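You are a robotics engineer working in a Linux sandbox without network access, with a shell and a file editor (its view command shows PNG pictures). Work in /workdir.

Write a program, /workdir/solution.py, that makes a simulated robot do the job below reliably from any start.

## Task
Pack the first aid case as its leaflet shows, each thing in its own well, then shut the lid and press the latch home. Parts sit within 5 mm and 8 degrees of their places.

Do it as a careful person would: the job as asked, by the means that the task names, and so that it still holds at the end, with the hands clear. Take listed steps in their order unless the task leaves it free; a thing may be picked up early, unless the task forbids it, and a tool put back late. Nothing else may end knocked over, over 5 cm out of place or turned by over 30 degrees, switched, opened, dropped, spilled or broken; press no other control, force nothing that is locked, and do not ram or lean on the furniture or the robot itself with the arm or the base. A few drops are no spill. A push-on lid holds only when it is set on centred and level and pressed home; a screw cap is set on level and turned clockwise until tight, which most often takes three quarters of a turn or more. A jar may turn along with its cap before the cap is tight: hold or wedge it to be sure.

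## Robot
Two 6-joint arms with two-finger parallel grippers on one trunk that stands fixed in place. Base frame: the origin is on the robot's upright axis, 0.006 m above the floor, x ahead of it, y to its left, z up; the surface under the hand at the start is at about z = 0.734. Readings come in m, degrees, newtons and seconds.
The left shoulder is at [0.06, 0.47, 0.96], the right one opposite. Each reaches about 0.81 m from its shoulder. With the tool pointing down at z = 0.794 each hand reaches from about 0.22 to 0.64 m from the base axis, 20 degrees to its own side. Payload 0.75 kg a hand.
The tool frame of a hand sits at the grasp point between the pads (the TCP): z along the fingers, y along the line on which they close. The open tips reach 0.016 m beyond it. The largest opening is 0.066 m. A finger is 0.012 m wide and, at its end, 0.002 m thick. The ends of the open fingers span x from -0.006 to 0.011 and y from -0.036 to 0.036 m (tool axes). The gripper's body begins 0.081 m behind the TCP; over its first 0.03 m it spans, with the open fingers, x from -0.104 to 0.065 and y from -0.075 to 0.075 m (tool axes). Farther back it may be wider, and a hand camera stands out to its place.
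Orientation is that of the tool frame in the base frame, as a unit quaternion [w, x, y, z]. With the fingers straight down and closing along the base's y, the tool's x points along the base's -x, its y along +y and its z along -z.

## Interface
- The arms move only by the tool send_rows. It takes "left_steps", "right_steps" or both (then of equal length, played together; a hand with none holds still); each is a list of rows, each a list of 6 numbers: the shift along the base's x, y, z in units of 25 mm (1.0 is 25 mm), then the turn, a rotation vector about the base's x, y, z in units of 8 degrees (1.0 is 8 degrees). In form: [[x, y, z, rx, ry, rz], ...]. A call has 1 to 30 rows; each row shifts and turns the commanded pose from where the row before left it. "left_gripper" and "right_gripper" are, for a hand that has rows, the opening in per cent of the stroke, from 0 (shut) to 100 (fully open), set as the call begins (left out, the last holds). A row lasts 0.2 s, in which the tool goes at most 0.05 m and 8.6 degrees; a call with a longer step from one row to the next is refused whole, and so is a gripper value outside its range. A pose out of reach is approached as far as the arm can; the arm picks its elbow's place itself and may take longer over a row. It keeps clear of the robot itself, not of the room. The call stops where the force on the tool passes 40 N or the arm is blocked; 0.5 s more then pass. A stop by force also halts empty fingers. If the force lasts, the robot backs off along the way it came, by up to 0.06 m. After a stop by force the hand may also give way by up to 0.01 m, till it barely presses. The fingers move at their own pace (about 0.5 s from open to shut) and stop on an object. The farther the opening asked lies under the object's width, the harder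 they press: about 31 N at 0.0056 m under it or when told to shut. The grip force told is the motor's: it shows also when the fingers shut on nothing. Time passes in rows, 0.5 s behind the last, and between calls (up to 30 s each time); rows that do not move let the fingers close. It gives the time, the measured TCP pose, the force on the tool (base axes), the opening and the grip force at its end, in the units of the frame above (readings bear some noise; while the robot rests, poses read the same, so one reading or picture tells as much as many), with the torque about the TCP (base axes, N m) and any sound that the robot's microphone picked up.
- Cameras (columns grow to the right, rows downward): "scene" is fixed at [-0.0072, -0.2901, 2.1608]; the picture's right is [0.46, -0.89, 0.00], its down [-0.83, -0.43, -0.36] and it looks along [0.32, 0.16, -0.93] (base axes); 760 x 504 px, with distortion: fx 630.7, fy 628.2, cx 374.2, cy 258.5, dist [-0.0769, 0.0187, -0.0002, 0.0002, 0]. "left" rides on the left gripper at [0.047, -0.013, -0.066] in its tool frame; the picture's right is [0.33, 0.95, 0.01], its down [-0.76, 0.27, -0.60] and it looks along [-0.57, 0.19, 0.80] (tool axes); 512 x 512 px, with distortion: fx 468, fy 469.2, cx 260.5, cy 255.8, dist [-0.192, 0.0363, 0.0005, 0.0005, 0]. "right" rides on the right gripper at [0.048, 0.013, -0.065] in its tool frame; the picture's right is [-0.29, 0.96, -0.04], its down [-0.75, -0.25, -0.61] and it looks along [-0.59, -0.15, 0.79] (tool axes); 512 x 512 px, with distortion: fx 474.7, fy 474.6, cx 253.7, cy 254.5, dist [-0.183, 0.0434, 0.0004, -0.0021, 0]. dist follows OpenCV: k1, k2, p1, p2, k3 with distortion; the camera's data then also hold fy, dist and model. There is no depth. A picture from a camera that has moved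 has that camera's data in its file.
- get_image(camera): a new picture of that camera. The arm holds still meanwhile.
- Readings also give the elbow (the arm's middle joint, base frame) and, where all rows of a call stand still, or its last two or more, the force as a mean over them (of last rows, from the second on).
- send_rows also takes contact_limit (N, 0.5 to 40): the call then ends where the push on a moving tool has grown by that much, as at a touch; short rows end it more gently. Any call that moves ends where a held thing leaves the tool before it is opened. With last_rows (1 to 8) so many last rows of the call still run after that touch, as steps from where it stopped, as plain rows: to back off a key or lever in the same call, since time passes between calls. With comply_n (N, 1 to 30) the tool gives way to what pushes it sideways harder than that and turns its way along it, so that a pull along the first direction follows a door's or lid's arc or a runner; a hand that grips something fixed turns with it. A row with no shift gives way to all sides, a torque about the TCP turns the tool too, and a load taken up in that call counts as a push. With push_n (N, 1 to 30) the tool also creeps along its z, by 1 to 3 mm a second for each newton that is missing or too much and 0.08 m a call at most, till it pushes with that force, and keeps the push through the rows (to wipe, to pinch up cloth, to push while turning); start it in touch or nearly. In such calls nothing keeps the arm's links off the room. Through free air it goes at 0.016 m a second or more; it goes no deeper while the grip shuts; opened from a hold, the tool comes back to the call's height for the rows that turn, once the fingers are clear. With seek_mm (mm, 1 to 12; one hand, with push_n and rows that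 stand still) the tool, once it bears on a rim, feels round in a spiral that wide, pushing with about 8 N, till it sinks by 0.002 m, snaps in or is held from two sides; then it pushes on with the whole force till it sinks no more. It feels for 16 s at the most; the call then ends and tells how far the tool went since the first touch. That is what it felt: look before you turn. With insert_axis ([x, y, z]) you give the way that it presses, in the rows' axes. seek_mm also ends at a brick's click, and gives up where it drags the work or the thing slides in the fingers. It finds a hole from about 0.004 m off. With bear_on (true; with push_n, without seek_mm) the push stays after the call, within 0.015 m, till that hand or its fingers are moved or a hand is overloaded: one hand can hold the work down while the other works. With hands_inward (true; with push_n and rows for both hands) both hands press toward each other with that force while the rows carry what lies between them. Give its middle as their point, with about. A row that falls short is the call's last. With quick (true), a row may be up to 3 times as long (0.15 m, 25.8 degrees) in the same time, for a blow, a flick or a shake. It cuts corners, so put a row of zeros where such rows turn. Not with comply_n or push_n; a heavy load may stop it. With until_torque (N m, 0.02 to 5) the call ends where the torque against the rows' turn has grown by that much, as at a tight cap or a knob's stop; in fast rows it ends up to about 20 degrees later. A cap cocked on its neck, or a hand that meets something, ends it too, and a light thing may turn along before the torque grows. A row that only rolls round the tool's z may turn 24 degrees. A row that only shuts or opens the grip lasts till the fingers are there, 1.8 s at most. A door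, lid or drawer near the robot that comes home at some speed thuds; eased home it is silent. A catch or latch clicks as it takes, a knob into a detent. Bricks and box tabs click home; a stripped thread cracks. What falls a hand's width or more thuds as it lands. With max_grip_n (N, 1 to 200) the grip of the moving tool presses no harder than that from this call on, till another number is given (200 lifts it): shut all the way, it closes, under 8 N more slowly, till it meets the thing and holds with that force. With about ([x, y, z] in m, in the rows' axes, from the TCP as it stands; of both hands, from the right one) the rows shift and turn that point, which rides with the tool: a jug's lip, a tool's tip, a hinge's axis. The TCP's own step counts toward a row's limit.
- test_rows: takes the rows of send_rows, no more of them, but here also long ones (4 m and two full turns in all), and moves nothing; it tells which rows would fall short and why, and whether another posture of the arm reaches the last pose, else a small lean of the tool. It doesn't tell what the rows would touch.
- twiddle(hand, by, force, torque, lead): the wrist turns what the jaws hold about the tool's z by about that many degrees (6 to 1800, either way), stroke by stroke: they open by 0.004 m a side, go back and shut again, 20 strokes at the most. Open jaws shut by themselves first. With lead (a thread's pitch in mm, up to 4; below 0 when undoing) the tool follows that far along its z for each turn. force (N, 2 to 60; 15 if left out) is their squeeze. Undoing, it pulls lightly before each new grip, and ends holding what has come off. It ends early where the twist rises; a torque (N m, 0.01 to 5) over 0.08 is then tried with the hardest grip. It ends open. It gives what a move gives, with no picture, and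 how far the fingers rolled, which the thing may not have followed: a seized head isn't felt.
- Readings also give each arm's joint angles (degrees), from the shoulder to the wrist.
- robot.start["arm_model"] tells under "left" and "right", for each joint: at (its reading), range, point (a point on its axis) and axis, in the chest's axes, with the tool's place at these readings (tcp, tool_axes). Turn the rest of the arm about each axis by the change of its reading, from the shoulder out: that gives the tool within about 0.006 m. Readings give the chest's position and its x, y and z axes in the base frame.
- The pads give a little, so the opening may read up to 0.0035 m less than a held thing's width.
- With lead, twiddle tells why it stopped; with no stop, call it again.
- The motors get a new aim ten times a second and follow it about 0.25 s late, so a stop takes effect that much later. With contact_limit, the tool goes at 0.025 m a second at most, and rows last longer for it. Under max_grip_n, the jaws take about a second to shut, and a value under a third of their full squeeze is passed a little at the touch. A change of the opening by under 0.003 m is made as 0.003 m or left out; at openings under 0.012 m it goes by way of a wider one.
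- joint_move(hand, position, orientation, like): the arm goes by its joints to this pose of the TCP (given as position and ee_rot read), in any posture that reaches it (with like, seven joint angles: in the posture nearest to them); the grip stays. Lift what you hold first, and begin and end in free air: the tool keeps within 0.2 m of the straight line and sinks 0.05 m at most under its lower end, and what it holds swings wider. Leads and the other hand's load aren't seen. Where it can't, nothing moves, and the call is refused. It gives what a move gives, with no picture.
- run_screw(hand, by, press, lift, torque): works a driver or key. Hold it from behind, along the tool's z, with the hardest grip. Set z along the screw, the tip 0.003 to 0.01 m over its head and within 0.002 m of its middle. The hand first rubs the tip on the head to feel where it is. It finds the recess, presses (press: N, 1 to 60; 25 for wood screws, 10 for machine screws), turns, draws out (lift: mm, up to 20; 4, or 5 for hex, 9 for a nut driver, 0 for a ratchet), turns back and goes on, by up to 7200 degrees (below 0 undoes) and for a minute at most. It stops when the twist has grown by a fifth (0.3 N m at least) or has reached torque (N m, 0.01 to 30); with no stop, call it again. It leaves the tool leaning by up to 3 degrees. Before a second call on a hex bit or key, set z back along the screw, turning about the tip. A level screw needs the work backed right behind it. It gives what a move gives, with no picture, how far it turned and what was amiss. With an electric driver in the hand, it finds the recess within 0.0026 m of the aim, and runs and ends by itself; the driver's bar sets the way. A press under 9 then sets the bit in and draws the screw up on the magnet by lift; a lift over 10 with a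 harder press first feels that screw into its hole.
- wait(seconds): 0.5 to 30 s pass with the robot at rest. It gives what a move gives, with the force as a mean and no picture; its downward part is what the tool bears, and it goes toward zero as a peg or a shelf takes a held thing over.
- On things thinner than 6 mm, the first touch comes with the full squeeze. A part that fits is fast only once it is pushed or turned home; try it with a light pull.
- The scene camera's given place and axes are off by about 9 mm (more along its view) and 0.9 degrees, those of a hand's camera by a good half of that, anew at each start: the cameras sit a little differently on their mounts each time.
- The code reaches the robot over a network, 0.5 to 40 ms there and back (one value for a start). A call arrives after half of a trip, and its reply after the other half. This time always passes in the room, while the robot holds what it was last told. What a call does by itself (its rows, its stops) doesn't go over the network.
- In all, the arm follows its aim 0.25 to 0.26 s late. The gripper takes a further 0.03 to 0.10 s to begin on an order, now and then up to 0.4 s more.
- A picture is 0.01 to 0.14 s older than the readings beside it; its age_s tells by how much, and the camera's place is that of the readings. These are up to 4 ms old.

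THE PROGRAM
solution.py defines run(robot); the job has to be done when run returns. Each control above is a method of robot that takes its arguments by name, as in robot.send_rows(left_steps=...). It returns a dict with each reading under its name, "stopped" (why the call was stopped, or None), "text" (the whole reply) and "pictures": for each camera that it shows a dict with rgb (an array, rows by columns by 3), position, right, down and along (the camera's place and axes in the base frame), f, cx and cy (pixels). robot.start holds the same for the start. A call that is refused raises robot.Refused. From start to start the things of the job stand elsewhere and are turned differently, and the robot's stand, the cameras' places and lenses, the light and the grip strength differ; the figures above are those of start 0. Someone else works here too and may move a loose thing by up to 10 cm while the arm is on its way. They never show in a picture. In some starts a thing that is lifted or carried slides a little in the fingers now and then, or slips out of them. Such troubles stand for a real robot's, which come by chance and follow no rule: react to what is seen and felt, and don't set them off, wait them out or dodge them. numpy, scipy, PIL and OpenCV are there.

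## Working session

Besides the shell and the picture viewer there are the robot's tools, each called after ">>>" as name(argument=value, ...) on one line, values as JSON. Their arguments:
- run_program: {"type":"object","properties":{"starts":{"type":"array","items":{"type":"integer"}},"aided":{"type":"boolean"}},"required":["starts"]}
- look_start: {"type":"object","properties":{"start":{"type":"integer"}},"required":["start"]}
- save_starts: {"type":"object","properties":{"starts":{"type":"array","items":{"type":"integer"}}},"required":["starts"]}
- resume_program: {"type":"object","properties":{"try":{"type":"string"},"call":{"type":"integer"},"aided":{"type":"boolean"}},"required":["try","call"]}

Start 0 reads:
clock: 0.0
left_position: [0.3411, 0.0973, 1.032]
left_ee_rot: [-0.004, 0.0, 1.0, 0.006]
left_force: [-0.4, 1.8, -0.8]
left_ft_torque: [0.01, -0.03, 0.02]
left_width: 0.066
left_gripper_force: 0.0
left_joint angles: [53.0, 22.6, 0.0, 64.0, 0.0, 94.3, 52.9]
left_elbow: [0.163, 0.3341, 1.2138]
right_position: [0.3635, -0.2073, 1.0504]
right_ee_rot: [-0.003, 0.0, 1.0, -0.005]
right_force: [0.4, -0.9, -0.4]
right_ft_torque: [0.02, 0.04, 0.01]
right_width: 0.066
right_gripper_force: 0.1
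right_joint angles: [40.9, 8.6, 0.0, 80.9, -0.1, 91.2, 40.8]
right_elbow: [0.1391, -0.402, 1.2481]
chest position: [-0.0001, -0.0, 0.9599]
chest axes: [[1.0, 0.0, 0.0], [0.0, 1.0, 0.0], [0.0, 0.0, 1.0]]
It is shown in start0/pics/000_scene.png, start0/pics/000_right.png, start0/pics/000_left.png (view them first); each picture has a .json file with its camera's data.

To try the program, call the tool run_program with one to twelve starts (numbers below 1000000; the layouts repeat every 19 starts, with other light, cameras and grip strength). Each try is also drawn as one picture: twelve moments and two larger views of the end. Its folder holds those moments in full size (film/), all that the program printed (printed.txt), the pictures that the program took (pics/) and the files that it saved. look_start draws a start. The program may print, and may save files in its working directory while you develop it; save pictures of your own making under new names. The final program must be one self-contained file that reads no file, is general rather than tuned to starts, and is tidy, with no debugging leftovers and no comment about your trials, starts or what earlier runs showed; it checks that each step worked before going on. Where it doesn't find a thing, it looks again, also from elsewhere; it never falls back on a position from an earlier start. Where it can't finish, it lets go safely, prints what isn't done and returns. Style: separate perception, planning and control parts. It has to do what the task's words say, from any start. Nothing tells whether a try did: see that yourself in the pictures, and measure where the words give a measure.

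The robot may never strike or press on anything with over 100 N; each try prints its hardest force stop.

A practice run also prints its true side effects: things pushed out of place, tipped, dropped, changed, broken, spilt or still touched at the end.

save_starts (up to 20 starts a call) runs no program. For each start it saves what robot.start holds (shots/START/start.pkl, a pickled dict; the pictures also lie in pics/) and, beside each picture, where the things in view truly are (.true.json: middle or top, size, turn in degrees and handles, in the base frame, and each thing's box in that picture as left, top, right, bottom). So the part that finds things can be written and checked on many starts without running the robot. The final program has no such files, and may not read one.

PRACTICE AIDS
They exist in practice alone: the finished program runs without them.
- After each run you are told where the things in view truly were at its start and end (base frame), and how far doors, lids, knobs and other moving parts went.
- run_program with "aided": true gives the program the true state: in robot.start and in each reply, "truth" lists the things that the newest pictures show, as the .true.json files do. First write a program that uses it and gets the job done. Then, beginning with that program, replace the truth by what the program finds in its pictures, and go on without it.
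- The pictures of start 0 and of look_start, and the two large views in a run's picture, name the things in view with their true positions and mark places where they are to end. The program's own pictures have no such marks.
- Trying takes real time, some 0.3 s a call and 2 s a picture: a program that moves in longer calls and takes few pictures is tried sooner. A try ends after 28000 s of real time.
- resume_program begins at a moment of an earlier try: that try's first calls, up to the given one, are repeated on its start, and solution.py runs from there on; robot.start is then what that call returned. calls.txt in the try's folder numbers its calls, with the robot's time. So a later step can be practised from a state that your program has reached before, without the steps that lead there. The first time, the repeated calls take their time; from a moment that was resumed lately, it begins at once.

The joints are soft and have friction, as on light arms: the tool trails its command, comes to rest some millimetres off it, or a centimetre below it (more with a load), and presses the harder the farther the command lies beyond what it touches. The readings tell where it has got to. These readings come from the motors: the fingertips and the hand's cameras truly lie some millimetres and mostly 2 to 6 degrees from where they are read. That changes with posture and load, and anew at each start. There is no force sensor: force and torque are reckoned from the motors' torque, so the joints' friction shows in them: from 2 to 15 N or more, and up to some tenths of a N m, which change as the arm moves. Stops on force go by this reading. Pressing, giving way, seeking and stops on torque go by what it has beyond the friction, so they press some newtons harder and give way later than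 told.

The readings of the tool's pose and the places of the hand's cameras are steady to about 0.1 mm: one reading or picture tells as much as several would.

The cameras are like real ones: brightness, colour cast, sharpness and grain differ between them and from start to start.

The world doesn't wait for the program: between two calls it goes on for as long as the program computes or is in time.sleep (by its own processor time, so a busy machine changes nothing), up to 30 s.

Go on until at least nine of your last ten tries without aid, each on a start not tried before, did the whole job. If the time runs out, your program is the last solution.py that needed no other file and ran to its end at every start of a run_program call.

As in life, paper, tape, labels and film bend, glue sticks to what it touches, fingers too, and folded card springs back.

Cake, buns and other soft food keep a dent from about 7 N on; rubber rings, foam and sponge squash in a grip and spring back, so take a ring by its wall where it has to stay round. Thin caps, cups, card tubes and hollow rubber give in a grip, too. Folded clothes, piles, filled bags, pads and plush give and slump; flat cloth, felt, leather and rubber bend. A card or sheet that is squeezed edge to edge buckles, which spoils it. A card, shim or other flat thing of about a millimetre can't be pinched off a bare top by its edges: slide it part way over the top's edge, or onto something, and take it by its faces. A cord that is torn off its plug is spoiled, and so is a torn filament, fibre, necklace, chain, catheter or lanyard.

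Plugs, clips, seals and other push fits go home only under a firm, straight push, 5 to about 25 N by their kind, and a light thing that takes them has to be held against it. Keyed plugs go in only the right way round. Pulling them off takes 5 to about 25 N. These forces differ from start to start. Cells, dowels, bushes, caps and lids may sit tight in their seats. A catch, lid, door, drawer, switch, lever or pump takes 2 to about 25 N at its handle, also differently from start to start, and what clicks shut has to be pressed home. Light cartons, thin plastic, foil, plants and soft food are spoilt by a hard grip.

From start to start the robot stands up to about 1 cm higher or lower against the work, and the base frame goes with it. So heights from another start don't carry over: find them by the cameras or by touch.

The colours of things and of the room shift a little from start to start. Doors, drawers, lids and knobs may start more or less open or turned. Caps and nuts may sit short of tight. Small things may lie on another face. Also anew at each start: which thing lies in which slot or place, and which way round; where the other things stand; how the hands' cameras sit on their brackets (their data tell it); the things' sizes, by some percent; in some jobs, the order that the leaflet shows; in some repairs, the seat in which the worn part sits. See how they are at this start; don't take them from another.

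```bash
cd /workdir; ls -laR . | head -50; cat start0/pics/*.json; nproc; python3 -V
```

```text
.:
total 16
drwxr-xr-x  4 agent agent 4096 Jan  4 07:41 .
drwxr-xr-x 22 root  root  4096 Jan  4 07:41 ..
drwxr-xr-x  2 agent agent 4096 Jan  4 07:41 pics
drwxr-xr-x  3 agent agent 4096 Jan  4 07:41 start0

./pics:
total 8
drwxr-xr-x 2 agent agent 4096 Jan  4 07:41 .
drwxr-xr-x 4 agent agent 4096 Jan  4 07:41 ..

./start0:
total 12
drwxr-xr-x 3 agent agent 4096 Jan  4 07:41 .
drwxr-xr-x 4 agent agent 4096 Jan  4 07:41 ..
drwxr-xr-x 2 agent agent 4096 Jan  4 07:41 pics

./start0/pics:
total 1280
drwxr-xr-x 2 agent agent   4096 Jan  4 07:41 .
drwxr-xr-x 3 agent agent   4096 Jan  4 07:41 ..
-rw-r--r-- 1 agent agent    275 Jan  1  1970 000_left.json
-rw-r--r-- 1 agent agent 375161 Jan  1  1970 000_left.png
-rw-r--r-- 1 agent agent    276 Jan  1  1970 000_right.json
-rw-r--r-- 1 agent agent 414273 Jan  1  1970 000_right.png
-rw-r--r-- 1 agent agent    279 Jan  1  1970 000_scene.json
-rw-r--r-- 1 agent agent 493875 Jan  1  1970 000_scene.png
{"position": [0.2937, 0.0846, 1.0962], "right": [-0.3262, 0.9452, 0.0087], "down": [0.7609, 0.2571, 0.5956], "along": [0.5608, 0.2008, -0.8033], "f": 468.0, "cx": 260.5, "cy": 255.8, "fy": 469.2, "dist": [-0.192, 0.0363, 0.0005, 0.0005, 0], "model": "radial", "age_s": 0.088}{"position": [0.3149, -0.1953, 1.1153], "right": [0.2877, 0.9573, 0.0281], "down": [0.7559, -0.245, 0.6071], "along": [0.5881, -0.1534, -0.794], "f": 474.7, "cx": 253.7, "cy": 254.5, "fy": 474.6, "dist": [-0.183, 0.0434, 0.0004, -0.0021, 0], "model": "radial", "age_s": 0.107}{"position": [-0.0072, -0.2901, 2.1608], "right": [0.4586, -0.8886, 0.0], "down": [-0.8295, -0.4281, -0.3588], "along": [0.3188, 0.1645, -0.9334], "f": 630.7, "cx": 374.2, "cy": 258.5, "fy": 628.2, "dist":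 [-0.0769, 0.0187, -0.0002, 0.0002, 0], "model": "radial", "age_s": 0.092}2
Python 3.13.15
```

View /workdir/start0/pics/000_scene.png

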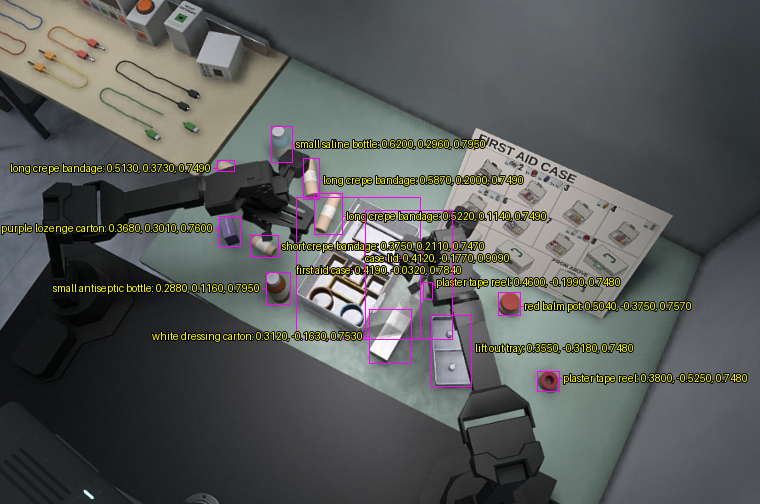

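View /workdir/start0/pics/000_right.png

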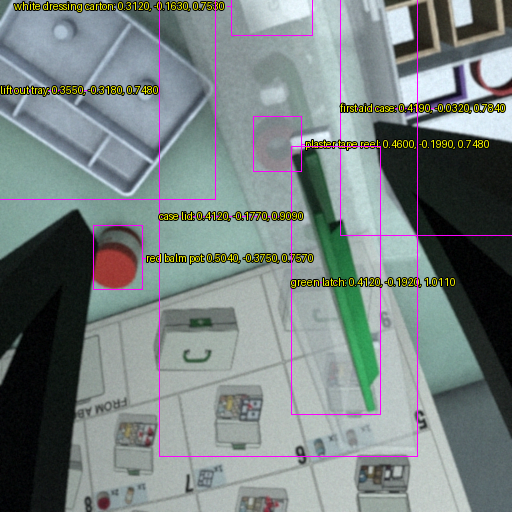

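View /workdir/start0/pics/000_left.png

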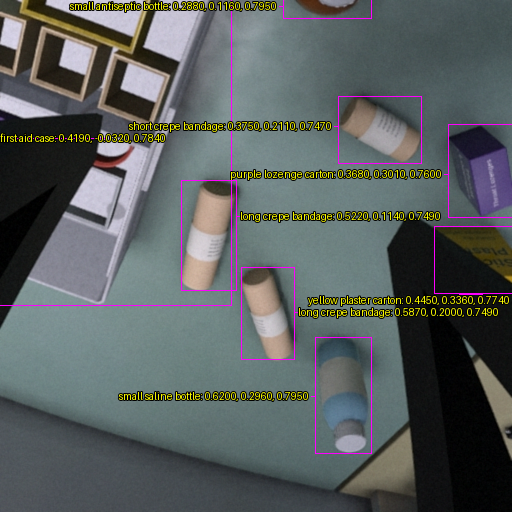

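>>> save_starts(starts=[0,1,2,3,4,5,6,7,8,9,10,11,12,13,14,15,16,17,18,19])

```text
shots/0: start.pkl, pics/000_scene.true.json, pics/000_right.true.json, pics/000_left.true.json
shots/1: start.pkl, pics/000_scene.true.json, pics/000_right.true.json, pics/000_left.true.json
shots/2: start.pkl, pics/000_scene.true.json, pics/000_right.true.json, pics/000_left.true.json
shots/3: start.pkl, pics/000_scene.true.json, pics/000_right.true.json, pics/000_left.true.json
shots/4: start.pkl, pics/000_scene.true.json, pics/000_right.true.json, pics/000_left.true.json
shots/5: start.pkl, pics/000_scene.true.json, pics/000_right.true.json, pics/000_left.true.json
shots/6: start.pkl, pics/000_scene.true.json, pics/000_right.true.json, pics/000_left.true.json
shots/7: start.pkl, pics/000_scene.true.json, pics/000_right.true.json, pics/000_left.true.json
shots/8: start.pkl, pics/000_scene.true.json, pics/000_right.true.json, pics/000_left.true.json
shots/9: start.pkl, pics/000_scene.true.json, pics/000_right.true.json, pics/000_left.true.json
shots/10: start.pkl, pics/000_scene.true.json, pics/000_right.true.json, pics/000_left.true.json
shots/11: start.pkl, pics/000_scene.true.json, pics/000_right.true.json, pics/000_left.true.json
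shots/12: start.pkl, pics/000_scene.true.json, pics/000_right.true.json, pics/000_left.true.json
shots/13: start.pkl, pics/000_scene.true.json, pics/000_right.true.json, pics/000_left.true.json
shots/14: start.pkl, pics/000_scene.true.json, pics/000_right.true.json, pics/000_left.true.json
shots/15: start.pkl, pics/000_scene.true.json, pics/000_right.true.json, pics/000_left.true.json
shots/16: start.pkl, pics/000_scene.true.json, pics/000_right.true.json, pics/000_left.true.json
shots/17: start.pkl, pics/000_scene.true.json, pics/000_right.true.json, pics/000_left.true.json
shots/18: start.pkl, pics/000_scene.true.json, pics/000_right.true.json, pics/000_left.true.json
shots/19: start.pkl, pics/000_scene.true.json, pics/000_right.true.json, pics/000_left.true.json
```

>>> look_start(start=1)

```text
clock: 0.0
left_position: [0.3848, 0.1623, 0.9703]
left_ee_rot: [-0.006, 0.0, 1.0, 0.004]
left_force: [0.0, -0.6, 0.0]
left_ft_torque: [-0.01, 0.0, 0.0]
left_width: 0.066
left_gripper_force: 0.1
left_joint angles: [43.4, 19.3, 0.0, 80.9, 0.1, 80.7, 43.3]
left_elbow: [0.173, 0.3629, 1.223]
right_position: [0.295, -0.1971, 1.1018]
right_ee_rot: [-0.002, 0.0, 1.0, -0.004]
right_force: [0.0, -0.6, 0.1]
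right_ft_torque: [0.01, 0.03, 0.01]
right_width: 0.066
right_gripper_force: 0.0
right_joint angles: [49.4, 1.0, 0.0, 80.8, -0.1, 98.7, 49.3]
right_elbow: [0.1018, -0.4209, 1.2591]
chest position: [-0.0001, -0.0001, 0.96]
chest axes: [[1.0, 0.0, 0.0], [0.0, 1.0, 0.0], [0.0, 0.0, 1.0]]
pictures: runs/002_start1/pics/000_scene.png, runs/002_start1/pics/000_right.png, runs/002_start1/pics/000_left.png
```

```bash
cd /workdir; ls shots/0 shots/0/pics; cat shots/0/pics/000_scene.true.json; python3 -c "
import pickle
d=pickle.load(open('shots/0/start.pkl','rb'))
for k,v in d.items():
    if k!='pictures': print(k, v)
for k,v in d['pictures'].items(): print(k,{a:(b if a!='rgb' else b.shape) for a,b in v.items()})
"; pip list 2>/dev/null; free -g
```

```text
shots/0:
pics
start.pkl

shots/0/pics:
000_left.json
000_left.png
000_left.true.json
000_right.json
000_right.png
000_right.true.json
000_scene.json
000_scene.png
000_scene.true.json
{"time_s": 0.0, "things": [{"name": "first aid case", "centre": [0.419, -0.032, 0.784], "size": [0.275, 0.182, 0.099], "yaw": 177.0, "tilt": 0, "foot_top_z": [0.734, 0.833], "box": [296, 197, 420, 339]}, {"name": "white dressing carton", "centre": [0.312, -0.163, 0.753], "size": [0.047, 0.112, 0.037], "yaw": 87.0, "tilt": 0, "foot_top_z": [0.734, 0.771], "box": [369, 309, 411, 363]}, {"name": "purple lozenge carton", "centre": [0.368, 0.301, 0.76], "size": [0.031, 0.053, 0.051], "yaw": 135.0, "tilt": 0, "foot_top_z": [0.734, 0.785], "box": [219, 216, 240, 246]}, {"name": "yellow plaster carton", "centre": [0.445, 0.336, 0.774], "size": [0.031, 0.076, 0.079], "yaw": 23.0, "tilt": 0, "foot_top_z": [0.734, 0.814]}, {"name": "small saline bottle", "centre": [0.62, 0.296, 0.795], "size": [0.046, 0.046, 0.121], "yaw": -180.0, "tilt": 0, "foot_top_z":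 [0.734, 0.855], "box": [271, 126, 292, 162]}, {"name": "small antiseptic bottle", "centre": [0.288, 0.116, 0.795], "size": [0.046, 0.046, 0.121], "yaw": 84.0, "tilt": 0, "foot_top_z": [0.734, 0.855], "box": [266, 272, 290, 304]}, {"name": "red balm pot", "centre": [0.504, -0.375, 0.757], "size": [0.043, 0.043, 0.046], "yaw": -78.0, "tilt": 0, "foot_top_z": [0.734, 0.78], "box": [498, 292, 520, 315]}, {"name": "long crepe bandage", "centre": [0.513, 0.373, 0.749], "corners": [[0.502, 0.424, 0.751], [0.495, 0.324, 0.746], [0.525, 0.322, 0.751], [0.532, 0.422, 0.746]], "top_z": 0.763, "box": [217, 160, 234, 171]}, {"name": "long crepe bandage", "centre": [0.522, 0.114, 0.749], "corners": [[0.47, 0.123, 0.746], [0.473, 0.093, 0.751], [0.573, 0.104, 0.746], [0.57, 0.134, 0.751]], "top_z": 0.763, "box": [314, 193, 342, 234]}, {"name": "long crepe bandage", "centre": [0.587, 0.2, 0.749], "corners": [[0.537, 0.183, 0.746], [0.555, 0.158, 0.751], [0.637, 0.217, 0.746], [0.619, 0.242, 0.751]], "top_z": 0.763, "box": [303, 158, 319, 199]}, {"name": "lift out tray", "centre": [0.355, -0.318, 0.748], "size": [0.123, 0.159, 0.029], "yaw": -61.0, "tilt": 0, "foot_top_z": [0.734, 0.763], "box": [431, 315, 471, 386]}, {"name": "short crepe bandage", "centre": [0.375, 0.211, 0.747], "corners": [[0.358, 0.182, 0.753], [0.385, 0.179, 0.747], [0.392, 0.239, 0.747], [0.364, 0.242, 0.753]], "top_z": 0.76, "box": [250, 235, 278, 257]}, {"name": "plaster tape reel", "centre": [0.46, -0.199, 0.748], "size": [0.04, 0.04, 0.028], "yaw": 101.0, "tilt": 0, "foot_top_z": [0.734, 0.762], "box": [423, 282, 432, 299]}, {"name": "plaster tape reel", "centre": [0.38, -0.525, 0.748], "size": [0.04, 0.04, 0.028], "yaw": 125.0, "tilt": 0, "foot_top_z": [0.734, 0.762], "box": [537, 371, 559, 391]}, {"name": "green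 latch", "centre": [0.412, -0.192, 1.011], "handles": [[0.412, -0.194, 1.031]], "moves": "turns", "axis": [1.0, -0.05, 0.0], "pivot": [0.412, -0.188, 0.996], "now": 70.0, "shut_open": [0.0, 80.0]}, {"name": "case lid", "centre": [0.412, -0.177, 0.909], "handles": [[0.326, -0.178, 0.997]], "moves": "turns", "axis": [1.0, -0.05, 0.0], "pivot": [0.415, -0.118, 0.836], "now": 110.0, "shut_open": [0.0, 110.0], "box": [365, 210, 452, 339]}]}stopped None
text clock: 0.0
left_position: [0.3411, 0.0973, 1.032]
left_ee_rot: [-0.004, 0.0, 1.0, 0.006]
left_force: [-0.4, 1.8, -0.8]
left_ft_torque: [0.01, -0.03, 0.02]
left_width: 0.066
left_gripper_force: 0.0
left_joint angles: [53.0, 22.6, 0.0, 64.0, 0.0, 94.3, 52.9]
left_elbow: [0.163, 0.3341, 1.2138]
right_position: [0.3635, -0.2073, 1.0504]
right_ee_rot: [-0.003, 0.0, 1.0, -0.005]
right_force: [0.4, -0.9, -0.4]
right_ft_torque: [0.02, 0.04, 0.01]
right_width: 0.066
right_gripper_force: 0.1
right_joint angles: [40.9, 8.6, 0.0, 80.9, -0.1, 91.2, 40.8]
right_elbow: [0.1391, -0.402, 1.2481]
chest position: [-0.0001, -0.0, 0.9599]
chest axes: [[1.0, 0.0, 0.0], [0.0, 1.0, 0.0], [0.0, 0.0, 1.0]]
clock 0.0
left_position [0.3411, 0.0973, 1.032]
left_ee_rot [-0.004, 0.0, 1.0, 0.006]
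left_force [-0.4, 1.8, -0.8]
left_ft_torque [0.01, -0.03, 0.02]
left_width 0.066
left_gripper_force 0.0
left_joint angles [53.0, 22.6, 0.0, 64.0, 0.0, 94.3, 52.9]
left_elbow [0.163, 0.3341, 1.2138]
right_position [0.3635, -0.2073, 1.0504]
right_ee_rot [-0.003, 0.0, 1.0, -0.005]
right_force [0.4, -0.9, -0.4]
right_ft_torque [0.02, 0.04, 0.01]
right_width 0.066
right_gripper_force 0.1
right_joint angles [40.9, 8.6, 0.0, 80.9, -0.1, 91.2, 40.8]
right_elbow [0.1391, -0.402, 1.2481]
chest position [-0.0001, -0.0, 0.9599]
chest axes [[1.0, 0.0, 0.0], [0.0, 1.0, 0.0], [0.0, 0.0, 1.0]]
arm_model {'left': {'at': [53.0, 22.61, 0.01, 63.97, -0.05, 94.27, 52.93], 'range': [[-175.0, 175.0], [-104.0, 70.0], [0.0, 0.0], [2.0, 178.0], [-175.0, 175.0], [-105.0, 126.0], [-175.0, 175.0]], 'point': [[0.06, 0.47, -0.0481], [0.06, 0.47, 0.0], [0.06, 0.47, 0.0], [0.1625, 0.334, 0.254], [0.2827, 0.1745, 0.266], [0.3428, 0.0948, 0.2719], [0.3419, 0.0961, 0.1672]], 'axis': [[0.0, 0.0, -1.0], [0.7986, 0.6019, 0.0], [0.0, 0.0, 0.0], [0.7986, 0.6019, 0.0], [-0.6008, 0.7972, -0.0597], [0.7986, 0.6019, 0.0008], [0.0082, -0.0123, 0.9999]], 'slides': [False, False, False, False, False, False, False], 'tcp': [0.3412, 0.0973, 0.0722], 'tool_axes': [[-1.0, 0.0003, 0.0074], [0.0004, 0.9999, 0.0123], [-0.0074, 0.0123, -0.9999]]}, 'right': {'at': [40.91, 8.64, 0.0, 80.85, -0.13, 91.22, 40.85], 'range': [[-175.0, 175.0], [-104.0, 70.0], [0.0, 0.0], [2.0, 178.0], [-175.0, 175.0], [-105.0, 126.0], [-175.0, 175.0]], 'point': [[0.06, -0.47, -0.048], [0.06, -0.47, 0.0], [0.06, -0.47, 0.0], [0.1386, -0.4019, 0.2876], [0.2897, -0.2709, 0.2894], [0.3653, -0.2054, 0.2903], [0.3644, -0.2065, 0.1855]], 'axis': [[0.0, 0.0, 1.0], [-0.6549, 0.7557, 0.0], [0.0, 0.0, 0.0], [-0.6549, 0.7557, 0.0], [0.7557, 0.6549, 0.0088], [-0.6549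, 0.7557, -0.0023], [-0.0079, -0.0099, -0.9999]], 'slides': [False, False, False, False, False, False, False], 'tcp': [0.3638, -0.2074, 0.0905], 'tool_axes': [[-1.0, -0.0003, 0.0071], [-0.0004, 1.0, -0.0099], [-0.0071, -0.0099, -0.9999]]}}
scene {'position': array([-0.0072, -0.2901,  2.1608]), 'right': array([ 0.4586, -0.8886,  0.    ]), 'down': array([-0.8295, -0.4281, -0.3588]), 'along': array([ 0.3188,  0.1645, -0.9334]), 'f': 630.7, 'cx': 374.2, 'cy': 258.5, 'fy': 628.2, 'dist': array([-0.0769,  0.0187, -0.0002,  0.0002,  0.    ]), 'model': 'radial', 'age_s': 0.092, 'rgb': (504, 760, 3)}
right {'position': array([ 0.3149, -0.1953,  1.1153]), 'right': array([0.2877, 0.9573, 0.0281]), 'down': array([ 0.7559, -0.245 ,  0.6071]), 'along': array([ 0.5881, -0.1534, -0.794 ]), 'f': 474.7, 'cx': 253.7, 'cy': 254.5, 'fy': 474.6, 'dist': array([-0.183 ,  0.0434,  0.0004, -0.0021,  0.    ]), 'model': 'radial', 'age_s': 0.107, 'rgb': (512, 512, 3)}
left {'position': array([0.2937, 0.0846, 1.0962]), 'right': array([-0.3262,  0.9452,  0.0087]), 'down': array([0.7609, 0.2571, 0.5956]), 'along': array([ 0.5608,  0.2008, -0.8033]), 'f': 468.0, 'cx': 260.5, 'cy': 255.8, 'fy': 469.2, 'dist': array([-0.192 ,  0.0363,  0.0005,  0.0005,  0.    ]), 'model': 'radial', 'age_s': 0.088, 'rgb': (512, 512, 3)}
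               total        used        free      shared  buff/cache   available
Mem:               3           0           3           0           0           3
Swap:              0           0           0
```

View /workdir/runs/002_start1/pics/000_scene.png

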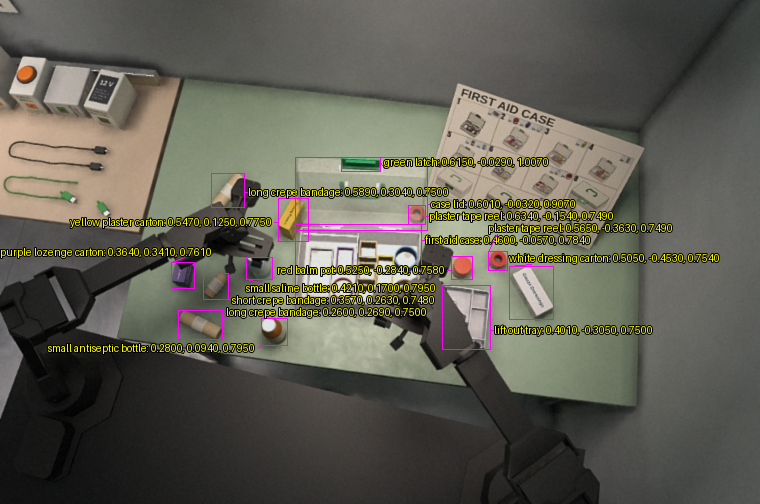

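View /workdir/shots/0/pics/000_scene.png

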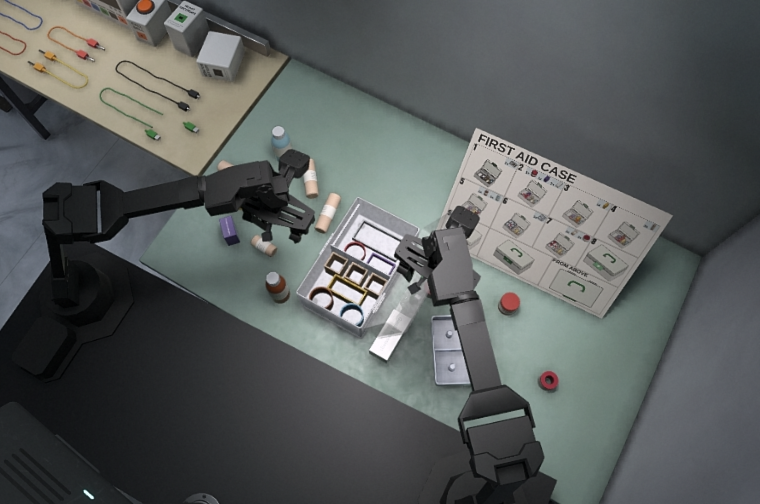

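```bash
cd /workdir; mkdir -p tmp; cat > tools_survey.py <<'E'
import json,pickle,numpy as np,cv2
for s in range(20):
    th={}
    L=[]
    for c in ['scene','left','right']:
        for t in json.load(open(f'shots/{s}/pics/000_{c}.true.json'))['things']:
            th[(t['name'],tuple(t['centre']))]=t
    d=pickle.load(open(f'shots/{s}/start.pkl','rb'))
    print('START',s,d['pictures']['scene']['position'],d['pictures']['scene']['f'],d['pictures']['scene']['rgb'].shape,d['left_position'],d['right_position'])
    for k in sorted(th):
        t=th[k]
        if 'corners' in t:
            c=np.array(t['corners']); e=[c[1]-c[0],c[2]-c[1]]; e.sort(key=np.linalg.norm)
            print('  ',t['name'],t['centre'],'len %.3f dia %.3f yaw %.0f'%(np.linalg.norm(e[1]),np.linalg.norm(e[0]),np.degrees(np.arctan2(e[1][1],e[1][0]))%180),t['top_z'])
        else:
            print('  ',t['name'],*[t[a] for a in t if a not in('name','box','moves','shut_open')])
E
python3 tools_survey.py > tmp/survey.txt; head -120 tmp/survey.txt
python3 -c "
import cv2,numpy as np
for g in range(5):
    ims=[cv2.imread(f'shots/{s}/pics/000_scene.png') for s in range(4*g,4*g+4)]
    ims=[cv2.resize(i,(950,630),interpolation=cv2.INTER_CUBIC) for i in ims]
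    cv2.imwrite(f'tmp/m{g}.png',np.vstack([np.hstack(ims[:2]),np.hstack(ims[2:])]))
"
```

```text
START 0 [-0.0072 -0.2901  2.1608] 630.7 (504, 760, 3) [0.3411, 0.0973, 1.032] [0.3635, -0.2073, 1.0504]
   case lid [0.412, -0.177, 0.909] [[0.326, -0.178, 0.997]] [1.0, -0.05, 0.0] [0.415, -0.118, 0.836] 110.0
   first aid case [0.419, -0.032, 0.784] [0.275, 0.182, 0.099] 177.0 0 [0.734, 0.833]
   green latch [0.412, -0.192, 1.011] [[0.412, -0.194, 1.031]] [1.0, -0.05, 0.0] [0.412, -0.188, 0.996] 70.0
   lift out tray [0.355, -0.318, 0.748] [0.123, 0.159, 0.029] -61.0 0 [0.734, 0.763]
   long crepe bandage [0.513, 0.373, 0.749] len 0.100 dia 0.030 yaw 86 0.763
   long crepe bandage [0.522, 0.114, 0.749] len 0.101 dia 0.031 yaw 6 0.763
   long crepe bandage [0.587, 0.2, 0.749] len 0.101 dia 0.031 yaw 36 0.763
   plaster tape reel [0.38, -0.525, 0.748] [0.04, 0.04, 0.028] 125.0 0 [0.734, 0.762]
   plaster tape reel [0.46, -0.199, 0.748] [0.04, 0.04, 0.028] 101.0 0 [0.734, 0.762]
   purple lozenge carton [0.368, 0.301, 0.76] [0.031, 0.053, 0.051] 135.0 0 [0.734, 0.785]
   red balm pot [0.504, -0.375, 0.757] [0.043, 0.043, 0.046] -78.0 0 [0.734, 0.78]
   short crepe bandage [0.375, 0.211, 0.747] len 0.060 dia 0.028 yaw 83 0.76
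   small antiseptic bottle [0.288, 0.116, 0.795] [0.046, 0.046, 0.121] 84.0 0 [0.734, 0.855]
   small saline bottle [0.62, 0.296, 0.795] [0.046, 0.046, 0.121] -180.0 0 [0.734, 0.855]
   white dressing carton [0.312, -0.163, 0.753] [0.047, 0.112, 0.037] 87.0 0 [0.734, 0.771]
   yellow plaster carton [0.445, 0.336, 0.774] [0.031, 0.076, 0.079] 23.0 0 [0.734, 0.814]
START 1 [ 0.0807 -0.1956  2.1619] 637.1 (504, 760, 3) [0.3848, 0.1623, 0.9703] [0.295, -0.1971, 1.1018]
   case lid [0.601, -0.032, 0.907] [[0.62, -0.114, 0.992]] [-0.18, 0.98, 0.0] [0.543, -0.042, 0.835] 110.0
   first aid case [0.46, -0.057, 0.784] [0.269, 0.178, 0.097] -80.0 0 [0.736, 0.832]
   green latch [0.615, -0.029, 1.007] [[0.617, -0.029, 1.026]] [-0.18, 0.98, 0.0] [0.611, -0.03, 0.992] 70.0
   lift out tray [0.401, -0.305, 0.75] [0.121, 0.155, 0.028] -85.0 0 [0.736, 0.764]
   long crepe bandage [0.26, 0.269, 0.75] len 0.099 dia 0.030 yaw 79 0.764
   long crepe bandage [0.46, 0.305, 0.75] len 0.099 dia 0.031 yaw 84 0.764
   long crepe bandage [0.589, 0.304, 0.75] len 0.099 dia 0.030 yaw 159 0.764
   plaster tape reel [0.565, -0.363, 0.749] [0.039, 0.039, 0.027] -148.0 0 [0.736, 0.763]
   plaster tape reel [0.634, -0.154, 0.749] [0.039, 0.039, 0.027] -99.0 0 [0.736, 0.763]
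   purple lozenge carton [0.364, 0.341, 0.761] [0.03, 0.052, 0.05] -84.0 0 [0.736, 0.786]
   red balm pot [0.525, -0.284, 0.758] [0.042, 0.042, 0.045] 18.0 0 [0.736, 0.781]
   short crepe bandage [0.357, 0.263, 0.748] len 0.059 dia 0.028 yaw 156 0.761
   small antiseptic bottle [0.28, 0.094, 0.795] [0.045, 0.045, 0.119] 39.0 0 [0.736, 0.854]
   small saline bottle [0.421, 0.17, 0.795] [0.045, 0.045, 0.119] 67.0 0 [0.736, 0.854]
   white dressing carton [0.505, -0.453, 0.754] [0.046, 0.11, 0.036] 130.0 0 [0.736, 0.772]
   yellow plaster carton [0.547, 0.125, 0.775] [0.03, 0.075, 0.078] 77.0 0 [0.736, 0.813]
START 2 [ 0.0788 -0.543   2.2512] 637.1 (504, 760, 3) [0.352, 0.0382, 0.9838] [0.3341, -0.2526, 1.1109]
   case lid [0.537, -0.283, 0.917] [[0.534, -0.366, 1.001]] [0.08, 1.0, 0.0] [0.48, -0.278, 0.846] 110.0
   first aid case [0.398, -0.271, 0.797] [0.264, 0.175, 0.095] -95.0 0 [0.749, 0.844]
   green latch [0.551, -0.284, 1.015] [[0.553, -0.284, 1.034]] [0.08, 1.0, 0.0] [0.548, -0.284, 1.001] 70.0
   lift out tray [0.462, -0.504, 0.763] [0.118, 0.153, 0.027] -101.0 0 [0.749, 0.777]
   long crepe bandage [0.334, 0.229, 0.763] len 0.097 dia 0.029 yaw 13 0.777
   long crepe bandage [0.401, -0.081, 0.763] len 0.097 dia 0.030 yaw 148 0.777
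   long crepe bandage [0.472, -0.012, 0.763] len 0.097 dia 0.029 yaw 166 0.777
   plaster tape reel [0.573, -0.355, 0.762] [0.038, 0.038, 0.026] 72.0 0 [0.749, 0.776]
   plaster tape reel [0.641, 0.021, 0.762] [0.038, 0.038, 0.026] -87.0 0 [0.749, 0.776]
   purple lozenge carton [0.615, -0.591, 0.774] [0.029, 0.051, 0.049] -5.0 0 [0.749, 0.798]
   red balm pot [0.449, 0.152, 0.771] [0.041, 0.041, 0.044] 114.0 0 [0.749, 0.793]
   short crepe bandage [0.604, -0.677, 0.761] len 0.059 dia 0.026 yaw 84 0.774
   small antiseptic bottle [0.446, 0.057, 0.807] [0.044, 0.044, 0.116] -8.0 0 [0.749, 0.866]
   small saline bottle [0.28, -0.07, 0.807] [0.044, 0.044, 0.116] -148.0 0 [0.749, 0.866]
   white dressing carton [0.366, -0.612, 0.767] [0.045, 0.108, 0.035] 87.0 0 [0.749, 0.784]
   yellow plaster carton [0.594, -0.141, 0.787] [0.029, 0.073, 0.076] 139.0 0 [0.749, 0.825]
START 3 [ 0.1199 -0.4902  1.7337] 467.7 (504, 760, 3) [0.392, 0.2735, 1.0612] [0.2746, -0.0941, 1.0739]
   case lid [0.443, -0.154, 0.899] [[0.365, -0.131, 0.981]] [0.95, -0.32, 0.0] [0.461, -0.101, 0.831] 110.0
   first aid case [0.487, -0.024, 0.782] [0.258, 0.17, 0.093] 161.0 0 [0.736, 0.828]
   green case handle [0.44, -0.159, 0.871] [[0.442, -0.155, 0.861]] [-0.95, 0.32, 0.0] [0.438, -0.167, 0.894] 0.0
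   green latch [0.439, -0.167, 0.995] [[0.438, -0.169, 1.014]] [0.95, -0.32, 0.0] [0.44, -0.163, 0.981] 70.0
   lift out tray [0.355, -0.264, 0.749] [0.115, 0.149, 0.027] -179.0 0 [0.736, 0.762]
   long crepe bandage [0.291, 0.388, 0.749] len 0.094 dia 0.029 yaw 102 0.762
   long crepe bandage [0.433, 0.481, 0.749] len 0.094 dia 0.029 yaw 101 0.762
   long crepe bandage [0.531, 0.198, 0.749] len 0.094 dia 0.028 yaw 34 0.762
   plaster tape reel [0.426, -0.465, 0.748] [0.037, 0.037, 0.026] -86.0 0 [0.736, 0.761]
   plaster tape reel [0.486, -0.412, 0.748] [0.037, 0.037, 0.026] 111.0 0 [0.736, 0.761]
   purple lozenge carton [0.557, -0.29, 0.759] [0.029, 0.05, 0.048] 95.0 0 [0.736, 0.783]
   red balm pot [0.576, 0.332, 0.757] [0.04, 0.04, 0.043] -176.0 0 [0.736, 0.779]
   short crepe bandage [0.366, 0.347, 0.747] len 0.057 dia 0.026 yaw 66 0.76
   small antiseptic bottle [0.678, 0.261, 0.792] [0.043, 0.043, 0.114] 3.0 0 [0.736, 0.849]
   white dressing carton [0.309, -0.46, 0.753] [0.044, 0.105, 0.034] -35.0 0 [0.736, 0.77]
   yellow plaster carton [0.558, 0.448, 0.773] [0.029, 0.072, 0.074] -39.0 0 [0.736, 0.81]
START 4 [-0.5471  0.8169  1.1555] 630.7 (504, 760, 3) [0.333, 0.1207, 1.0317] [0.3216, -0.1466, 1.0206]
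   case lid [0.47, 0.144, 0.91] [[0.538, 0.189, 0.992]] [-0.86, -0.52, 0.0] [0.499, 0.096, 0.84] 110.0
   first aid case [0.541, 0.026, 0.791] [0.259, 0.171, 0.093] 31.0 0 [0.745, 0.838]
   green latch [0.463, 0.156, 1.006] [[0.462, 0.157, 1.025]] [-0.86, -0.52, 0.0] [0.465, 0.153, 0.992] 70.0
   lift out tray [0.365, -0.288, 0.758] [0.116, 0.15, 0.027] -2.0 0 [0.745, 0.772]
   long crepe bandage [0.299, 0.143, 0.759] len 0.094 dia 0.029 yaw 142 0.772
   long crepe bandage [0.436, 0.247, 0.759] len 0.095 dia 0.029 yaw 101 0.772
   long crepe bandage [0.558, 0.361, 0.759] len 0.096 dia 0.029 yaw 108 0.772
   plaster tape reel [0.481, 0.398, 0.758] [0.037, 0.037, 0.026] 123.0 0 [0.745, 0.771]
   plaster tape reel [0.507, -0.503, 0.758] [0.037, 0.037, 0.026] -165.0 0 [0.745, 0.771]
   purple lozenge carton [0.574, -0.18, 0.769] [0.029, 0.05, 0.048] 24.0 0 [0.745, 0.793]
   red balm pot [0.351, 0.011, 0.766] [0.04, 0.04, 0.043] -167.0 0 [0.745, 0.788]
   short crepe bandage [0.552, -0.308, 0.757] len 0.058 dia 0.026 yaw 123 0.769
   small antiseptic bottle [0.362, 0.365, 0.802] [0.043, 0.043, 0.114] -36.0 0 [0.745, 0.859]
   small saline bottle [0.324, -0.093, 0.802] [0.043, 0.043, 0.114] -4.0 0 [0.745, 0.859]
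   white dressing carton [0.384, -0.484, 0.762] [0.044, 0.106, 0.035] -38.0 0 [0.745, 0.779]
   yellow plaster carton [0.701, 0.265, 0.782] [0.029, 0.072, 0.075] 159.0 0 [0.745, 0.82]
START 5 [-0.2102  0.594   1.295 ] 637.1 (504, 760, 3) [0.3263, 0.1383, 1.0147] [0.3025, -0.1847, 1.0968]
   case lid [0.628, 0.038, 0.911] [[0.686, -0.021, 0.995]] [-0.66, 0.75, 0.0] [0.585, 0.001, 0.841] 110.0
   first aid case [0.523, -0.054, 0.791] [0.263, 0.174, 0.094] -49.0 0 [0.744, 0.838]
   green latch [0.639, 0.048, 1.009] [[0.64, 0.049, 1.028]] [-0.66, 0.75, 0.0] [0.636, 0.045, 0.995] 70.0
   lift out tray [0.376, -0.291, 0.758] [0.118, 0.152, 0.027] -99.0 0 [0.744, 0.771]
   long crepe bandage [0.32, 0.139, 0.758] len 0.096 dia 0.029 yaw 121 0.771
   long crepe bandage [0.444, 0.16, 0.758] len 0.096 dia 0.029 yaw 178 0.771
   long crepe bandage [0.572, 0.285, 0.758] len 0.096 dia 0.029 yaw 21 0.771
   plaster tape reel [0.515, -0.559, 0.757] [0.038, 0.038, 0.026] -106.0 0 [0.744, 0.77]
   plaster tape reel [0.534, -0.284, 0.757] [0.038, 0.038, 0.026] 63.0 0 [0.744, 0.77]
   purple lozenge carton [0.322, -0.151, 0.768] [0.029, 0.051, 0.049] 38.0 0 [0.744, 0.793]
   red balm pot [0.54, -0.362, 0.766] [0.041, 0.041, 0.044] -119.0 0 [0.744, 0.788]
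   short crepe bandage [0.345, 0.285, 0.756] len 0.059 dia 0.027 yaw 31 0.769
   small antiseptic bottle [0.322, -0.019, 0.802] [0.044, 0.044, 0.116] -94.0 0 [0.744, 0.86]
   small saline bottle [0.484, 0.227, 0.802] [0.044, 0.044, 0.116] -166.0 0 [0.744, 0.86]
   white dressing carton [0.396, -0.459, 0.762] [0.045, 0.107, 0.035] -29.0 0 [0.744, 0.779]
   yellow plaster carton [0.448, 0.415, 0.782] [0.029, 0.073, 0.076] -79.0 0 [0.744, 0.82]
START 6 [-0.4478  0.299   1.3236] 630.7 (504, 760, 3) [0.3489, 0.0599, 1.0189] [0.4001, -0.2359, 0.991]
   case lid [0.603, -0.241, 0.895] [[0.609, -0.32, 0.975]] [-0.03, 1.0, 0.0] [0.549, -0.243, 0.828] 110.0
   first aid case [0.47, -0.245, 0.781] [0.251, 0.166, 0.09] -88.0 0 [0.736, 0.826]
   green latch [0.617, -0.241, 0.989] [[0.619, -0.241, 1.007]] [-0.03, 1.0, 0.0] [0.613, -0.241, 0.975] 70.0
   lift out tray [0.423, -0.518, 0.749] [0.113, 0.145, 0.026] -65.0 0 [0.736, 0.762]
   long crepe bandage [0.428, 0.067, 0.749] len 0.092 dia 0.028 yaw 58 0.762
   long crepe bandage [0.531, 0.251, 0.749] len 0.092 dia 0.028 yaw 50 0.762
   long crepe bandage [0.625, 0.18, 0.749] len 0.091 dia 0.028 yaw 119 0.762
   plaster tape reel [0.583, -0.151, 0.748] [0.036, 0.036, 0.025] -160.0 0 [0.736, 0.761]
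   plaster tape reel [0.635, 0.074, 0.748] [0.036, 0.036, 0.025] -69.0 0 [0.736, 0.761]
   purple lozenge carton [0.364, -0.63, 0.759] [0.028, 0.048, 0.047] 60.0 0 [0.736, 0.782]
   red balm pot [0.352, -0.061, 0.757] [0.039, 0.039, 0.042] 165.0 0 [0.736, 0.777]
   short crepe bandage [0.551, -0.548, 0.747] len 0.055 dia 0.025 yaw 115 0.759
   small antiseptic bottle [0.43, -0.025, 0.791] [0.042, 0.042, 0.111] 87.0 0 [0.736, 0.846]
   small saline bottle [0.331, -0.202, 0.791] [0.042, 0.042, 0.111] -176.0 0 [0.736, 0.846]
   white dressing carton [0.467, -0.71, 0.752] [0.043, 0.102, 0.033] 14.0 0 [0.736, 0.769]
   yellow plaster carton [0.321, 0.148, 0.772] [0.028, 0.07, 0.073] -2.0 0 [0.736, 0.808]
START 7 [ 0.1908 -0.3019  1.8337] 445.4 (504, 760, 3) [0.264, 0.1216, 1.0805] [0.386, -0.1609, 0.9841]
```

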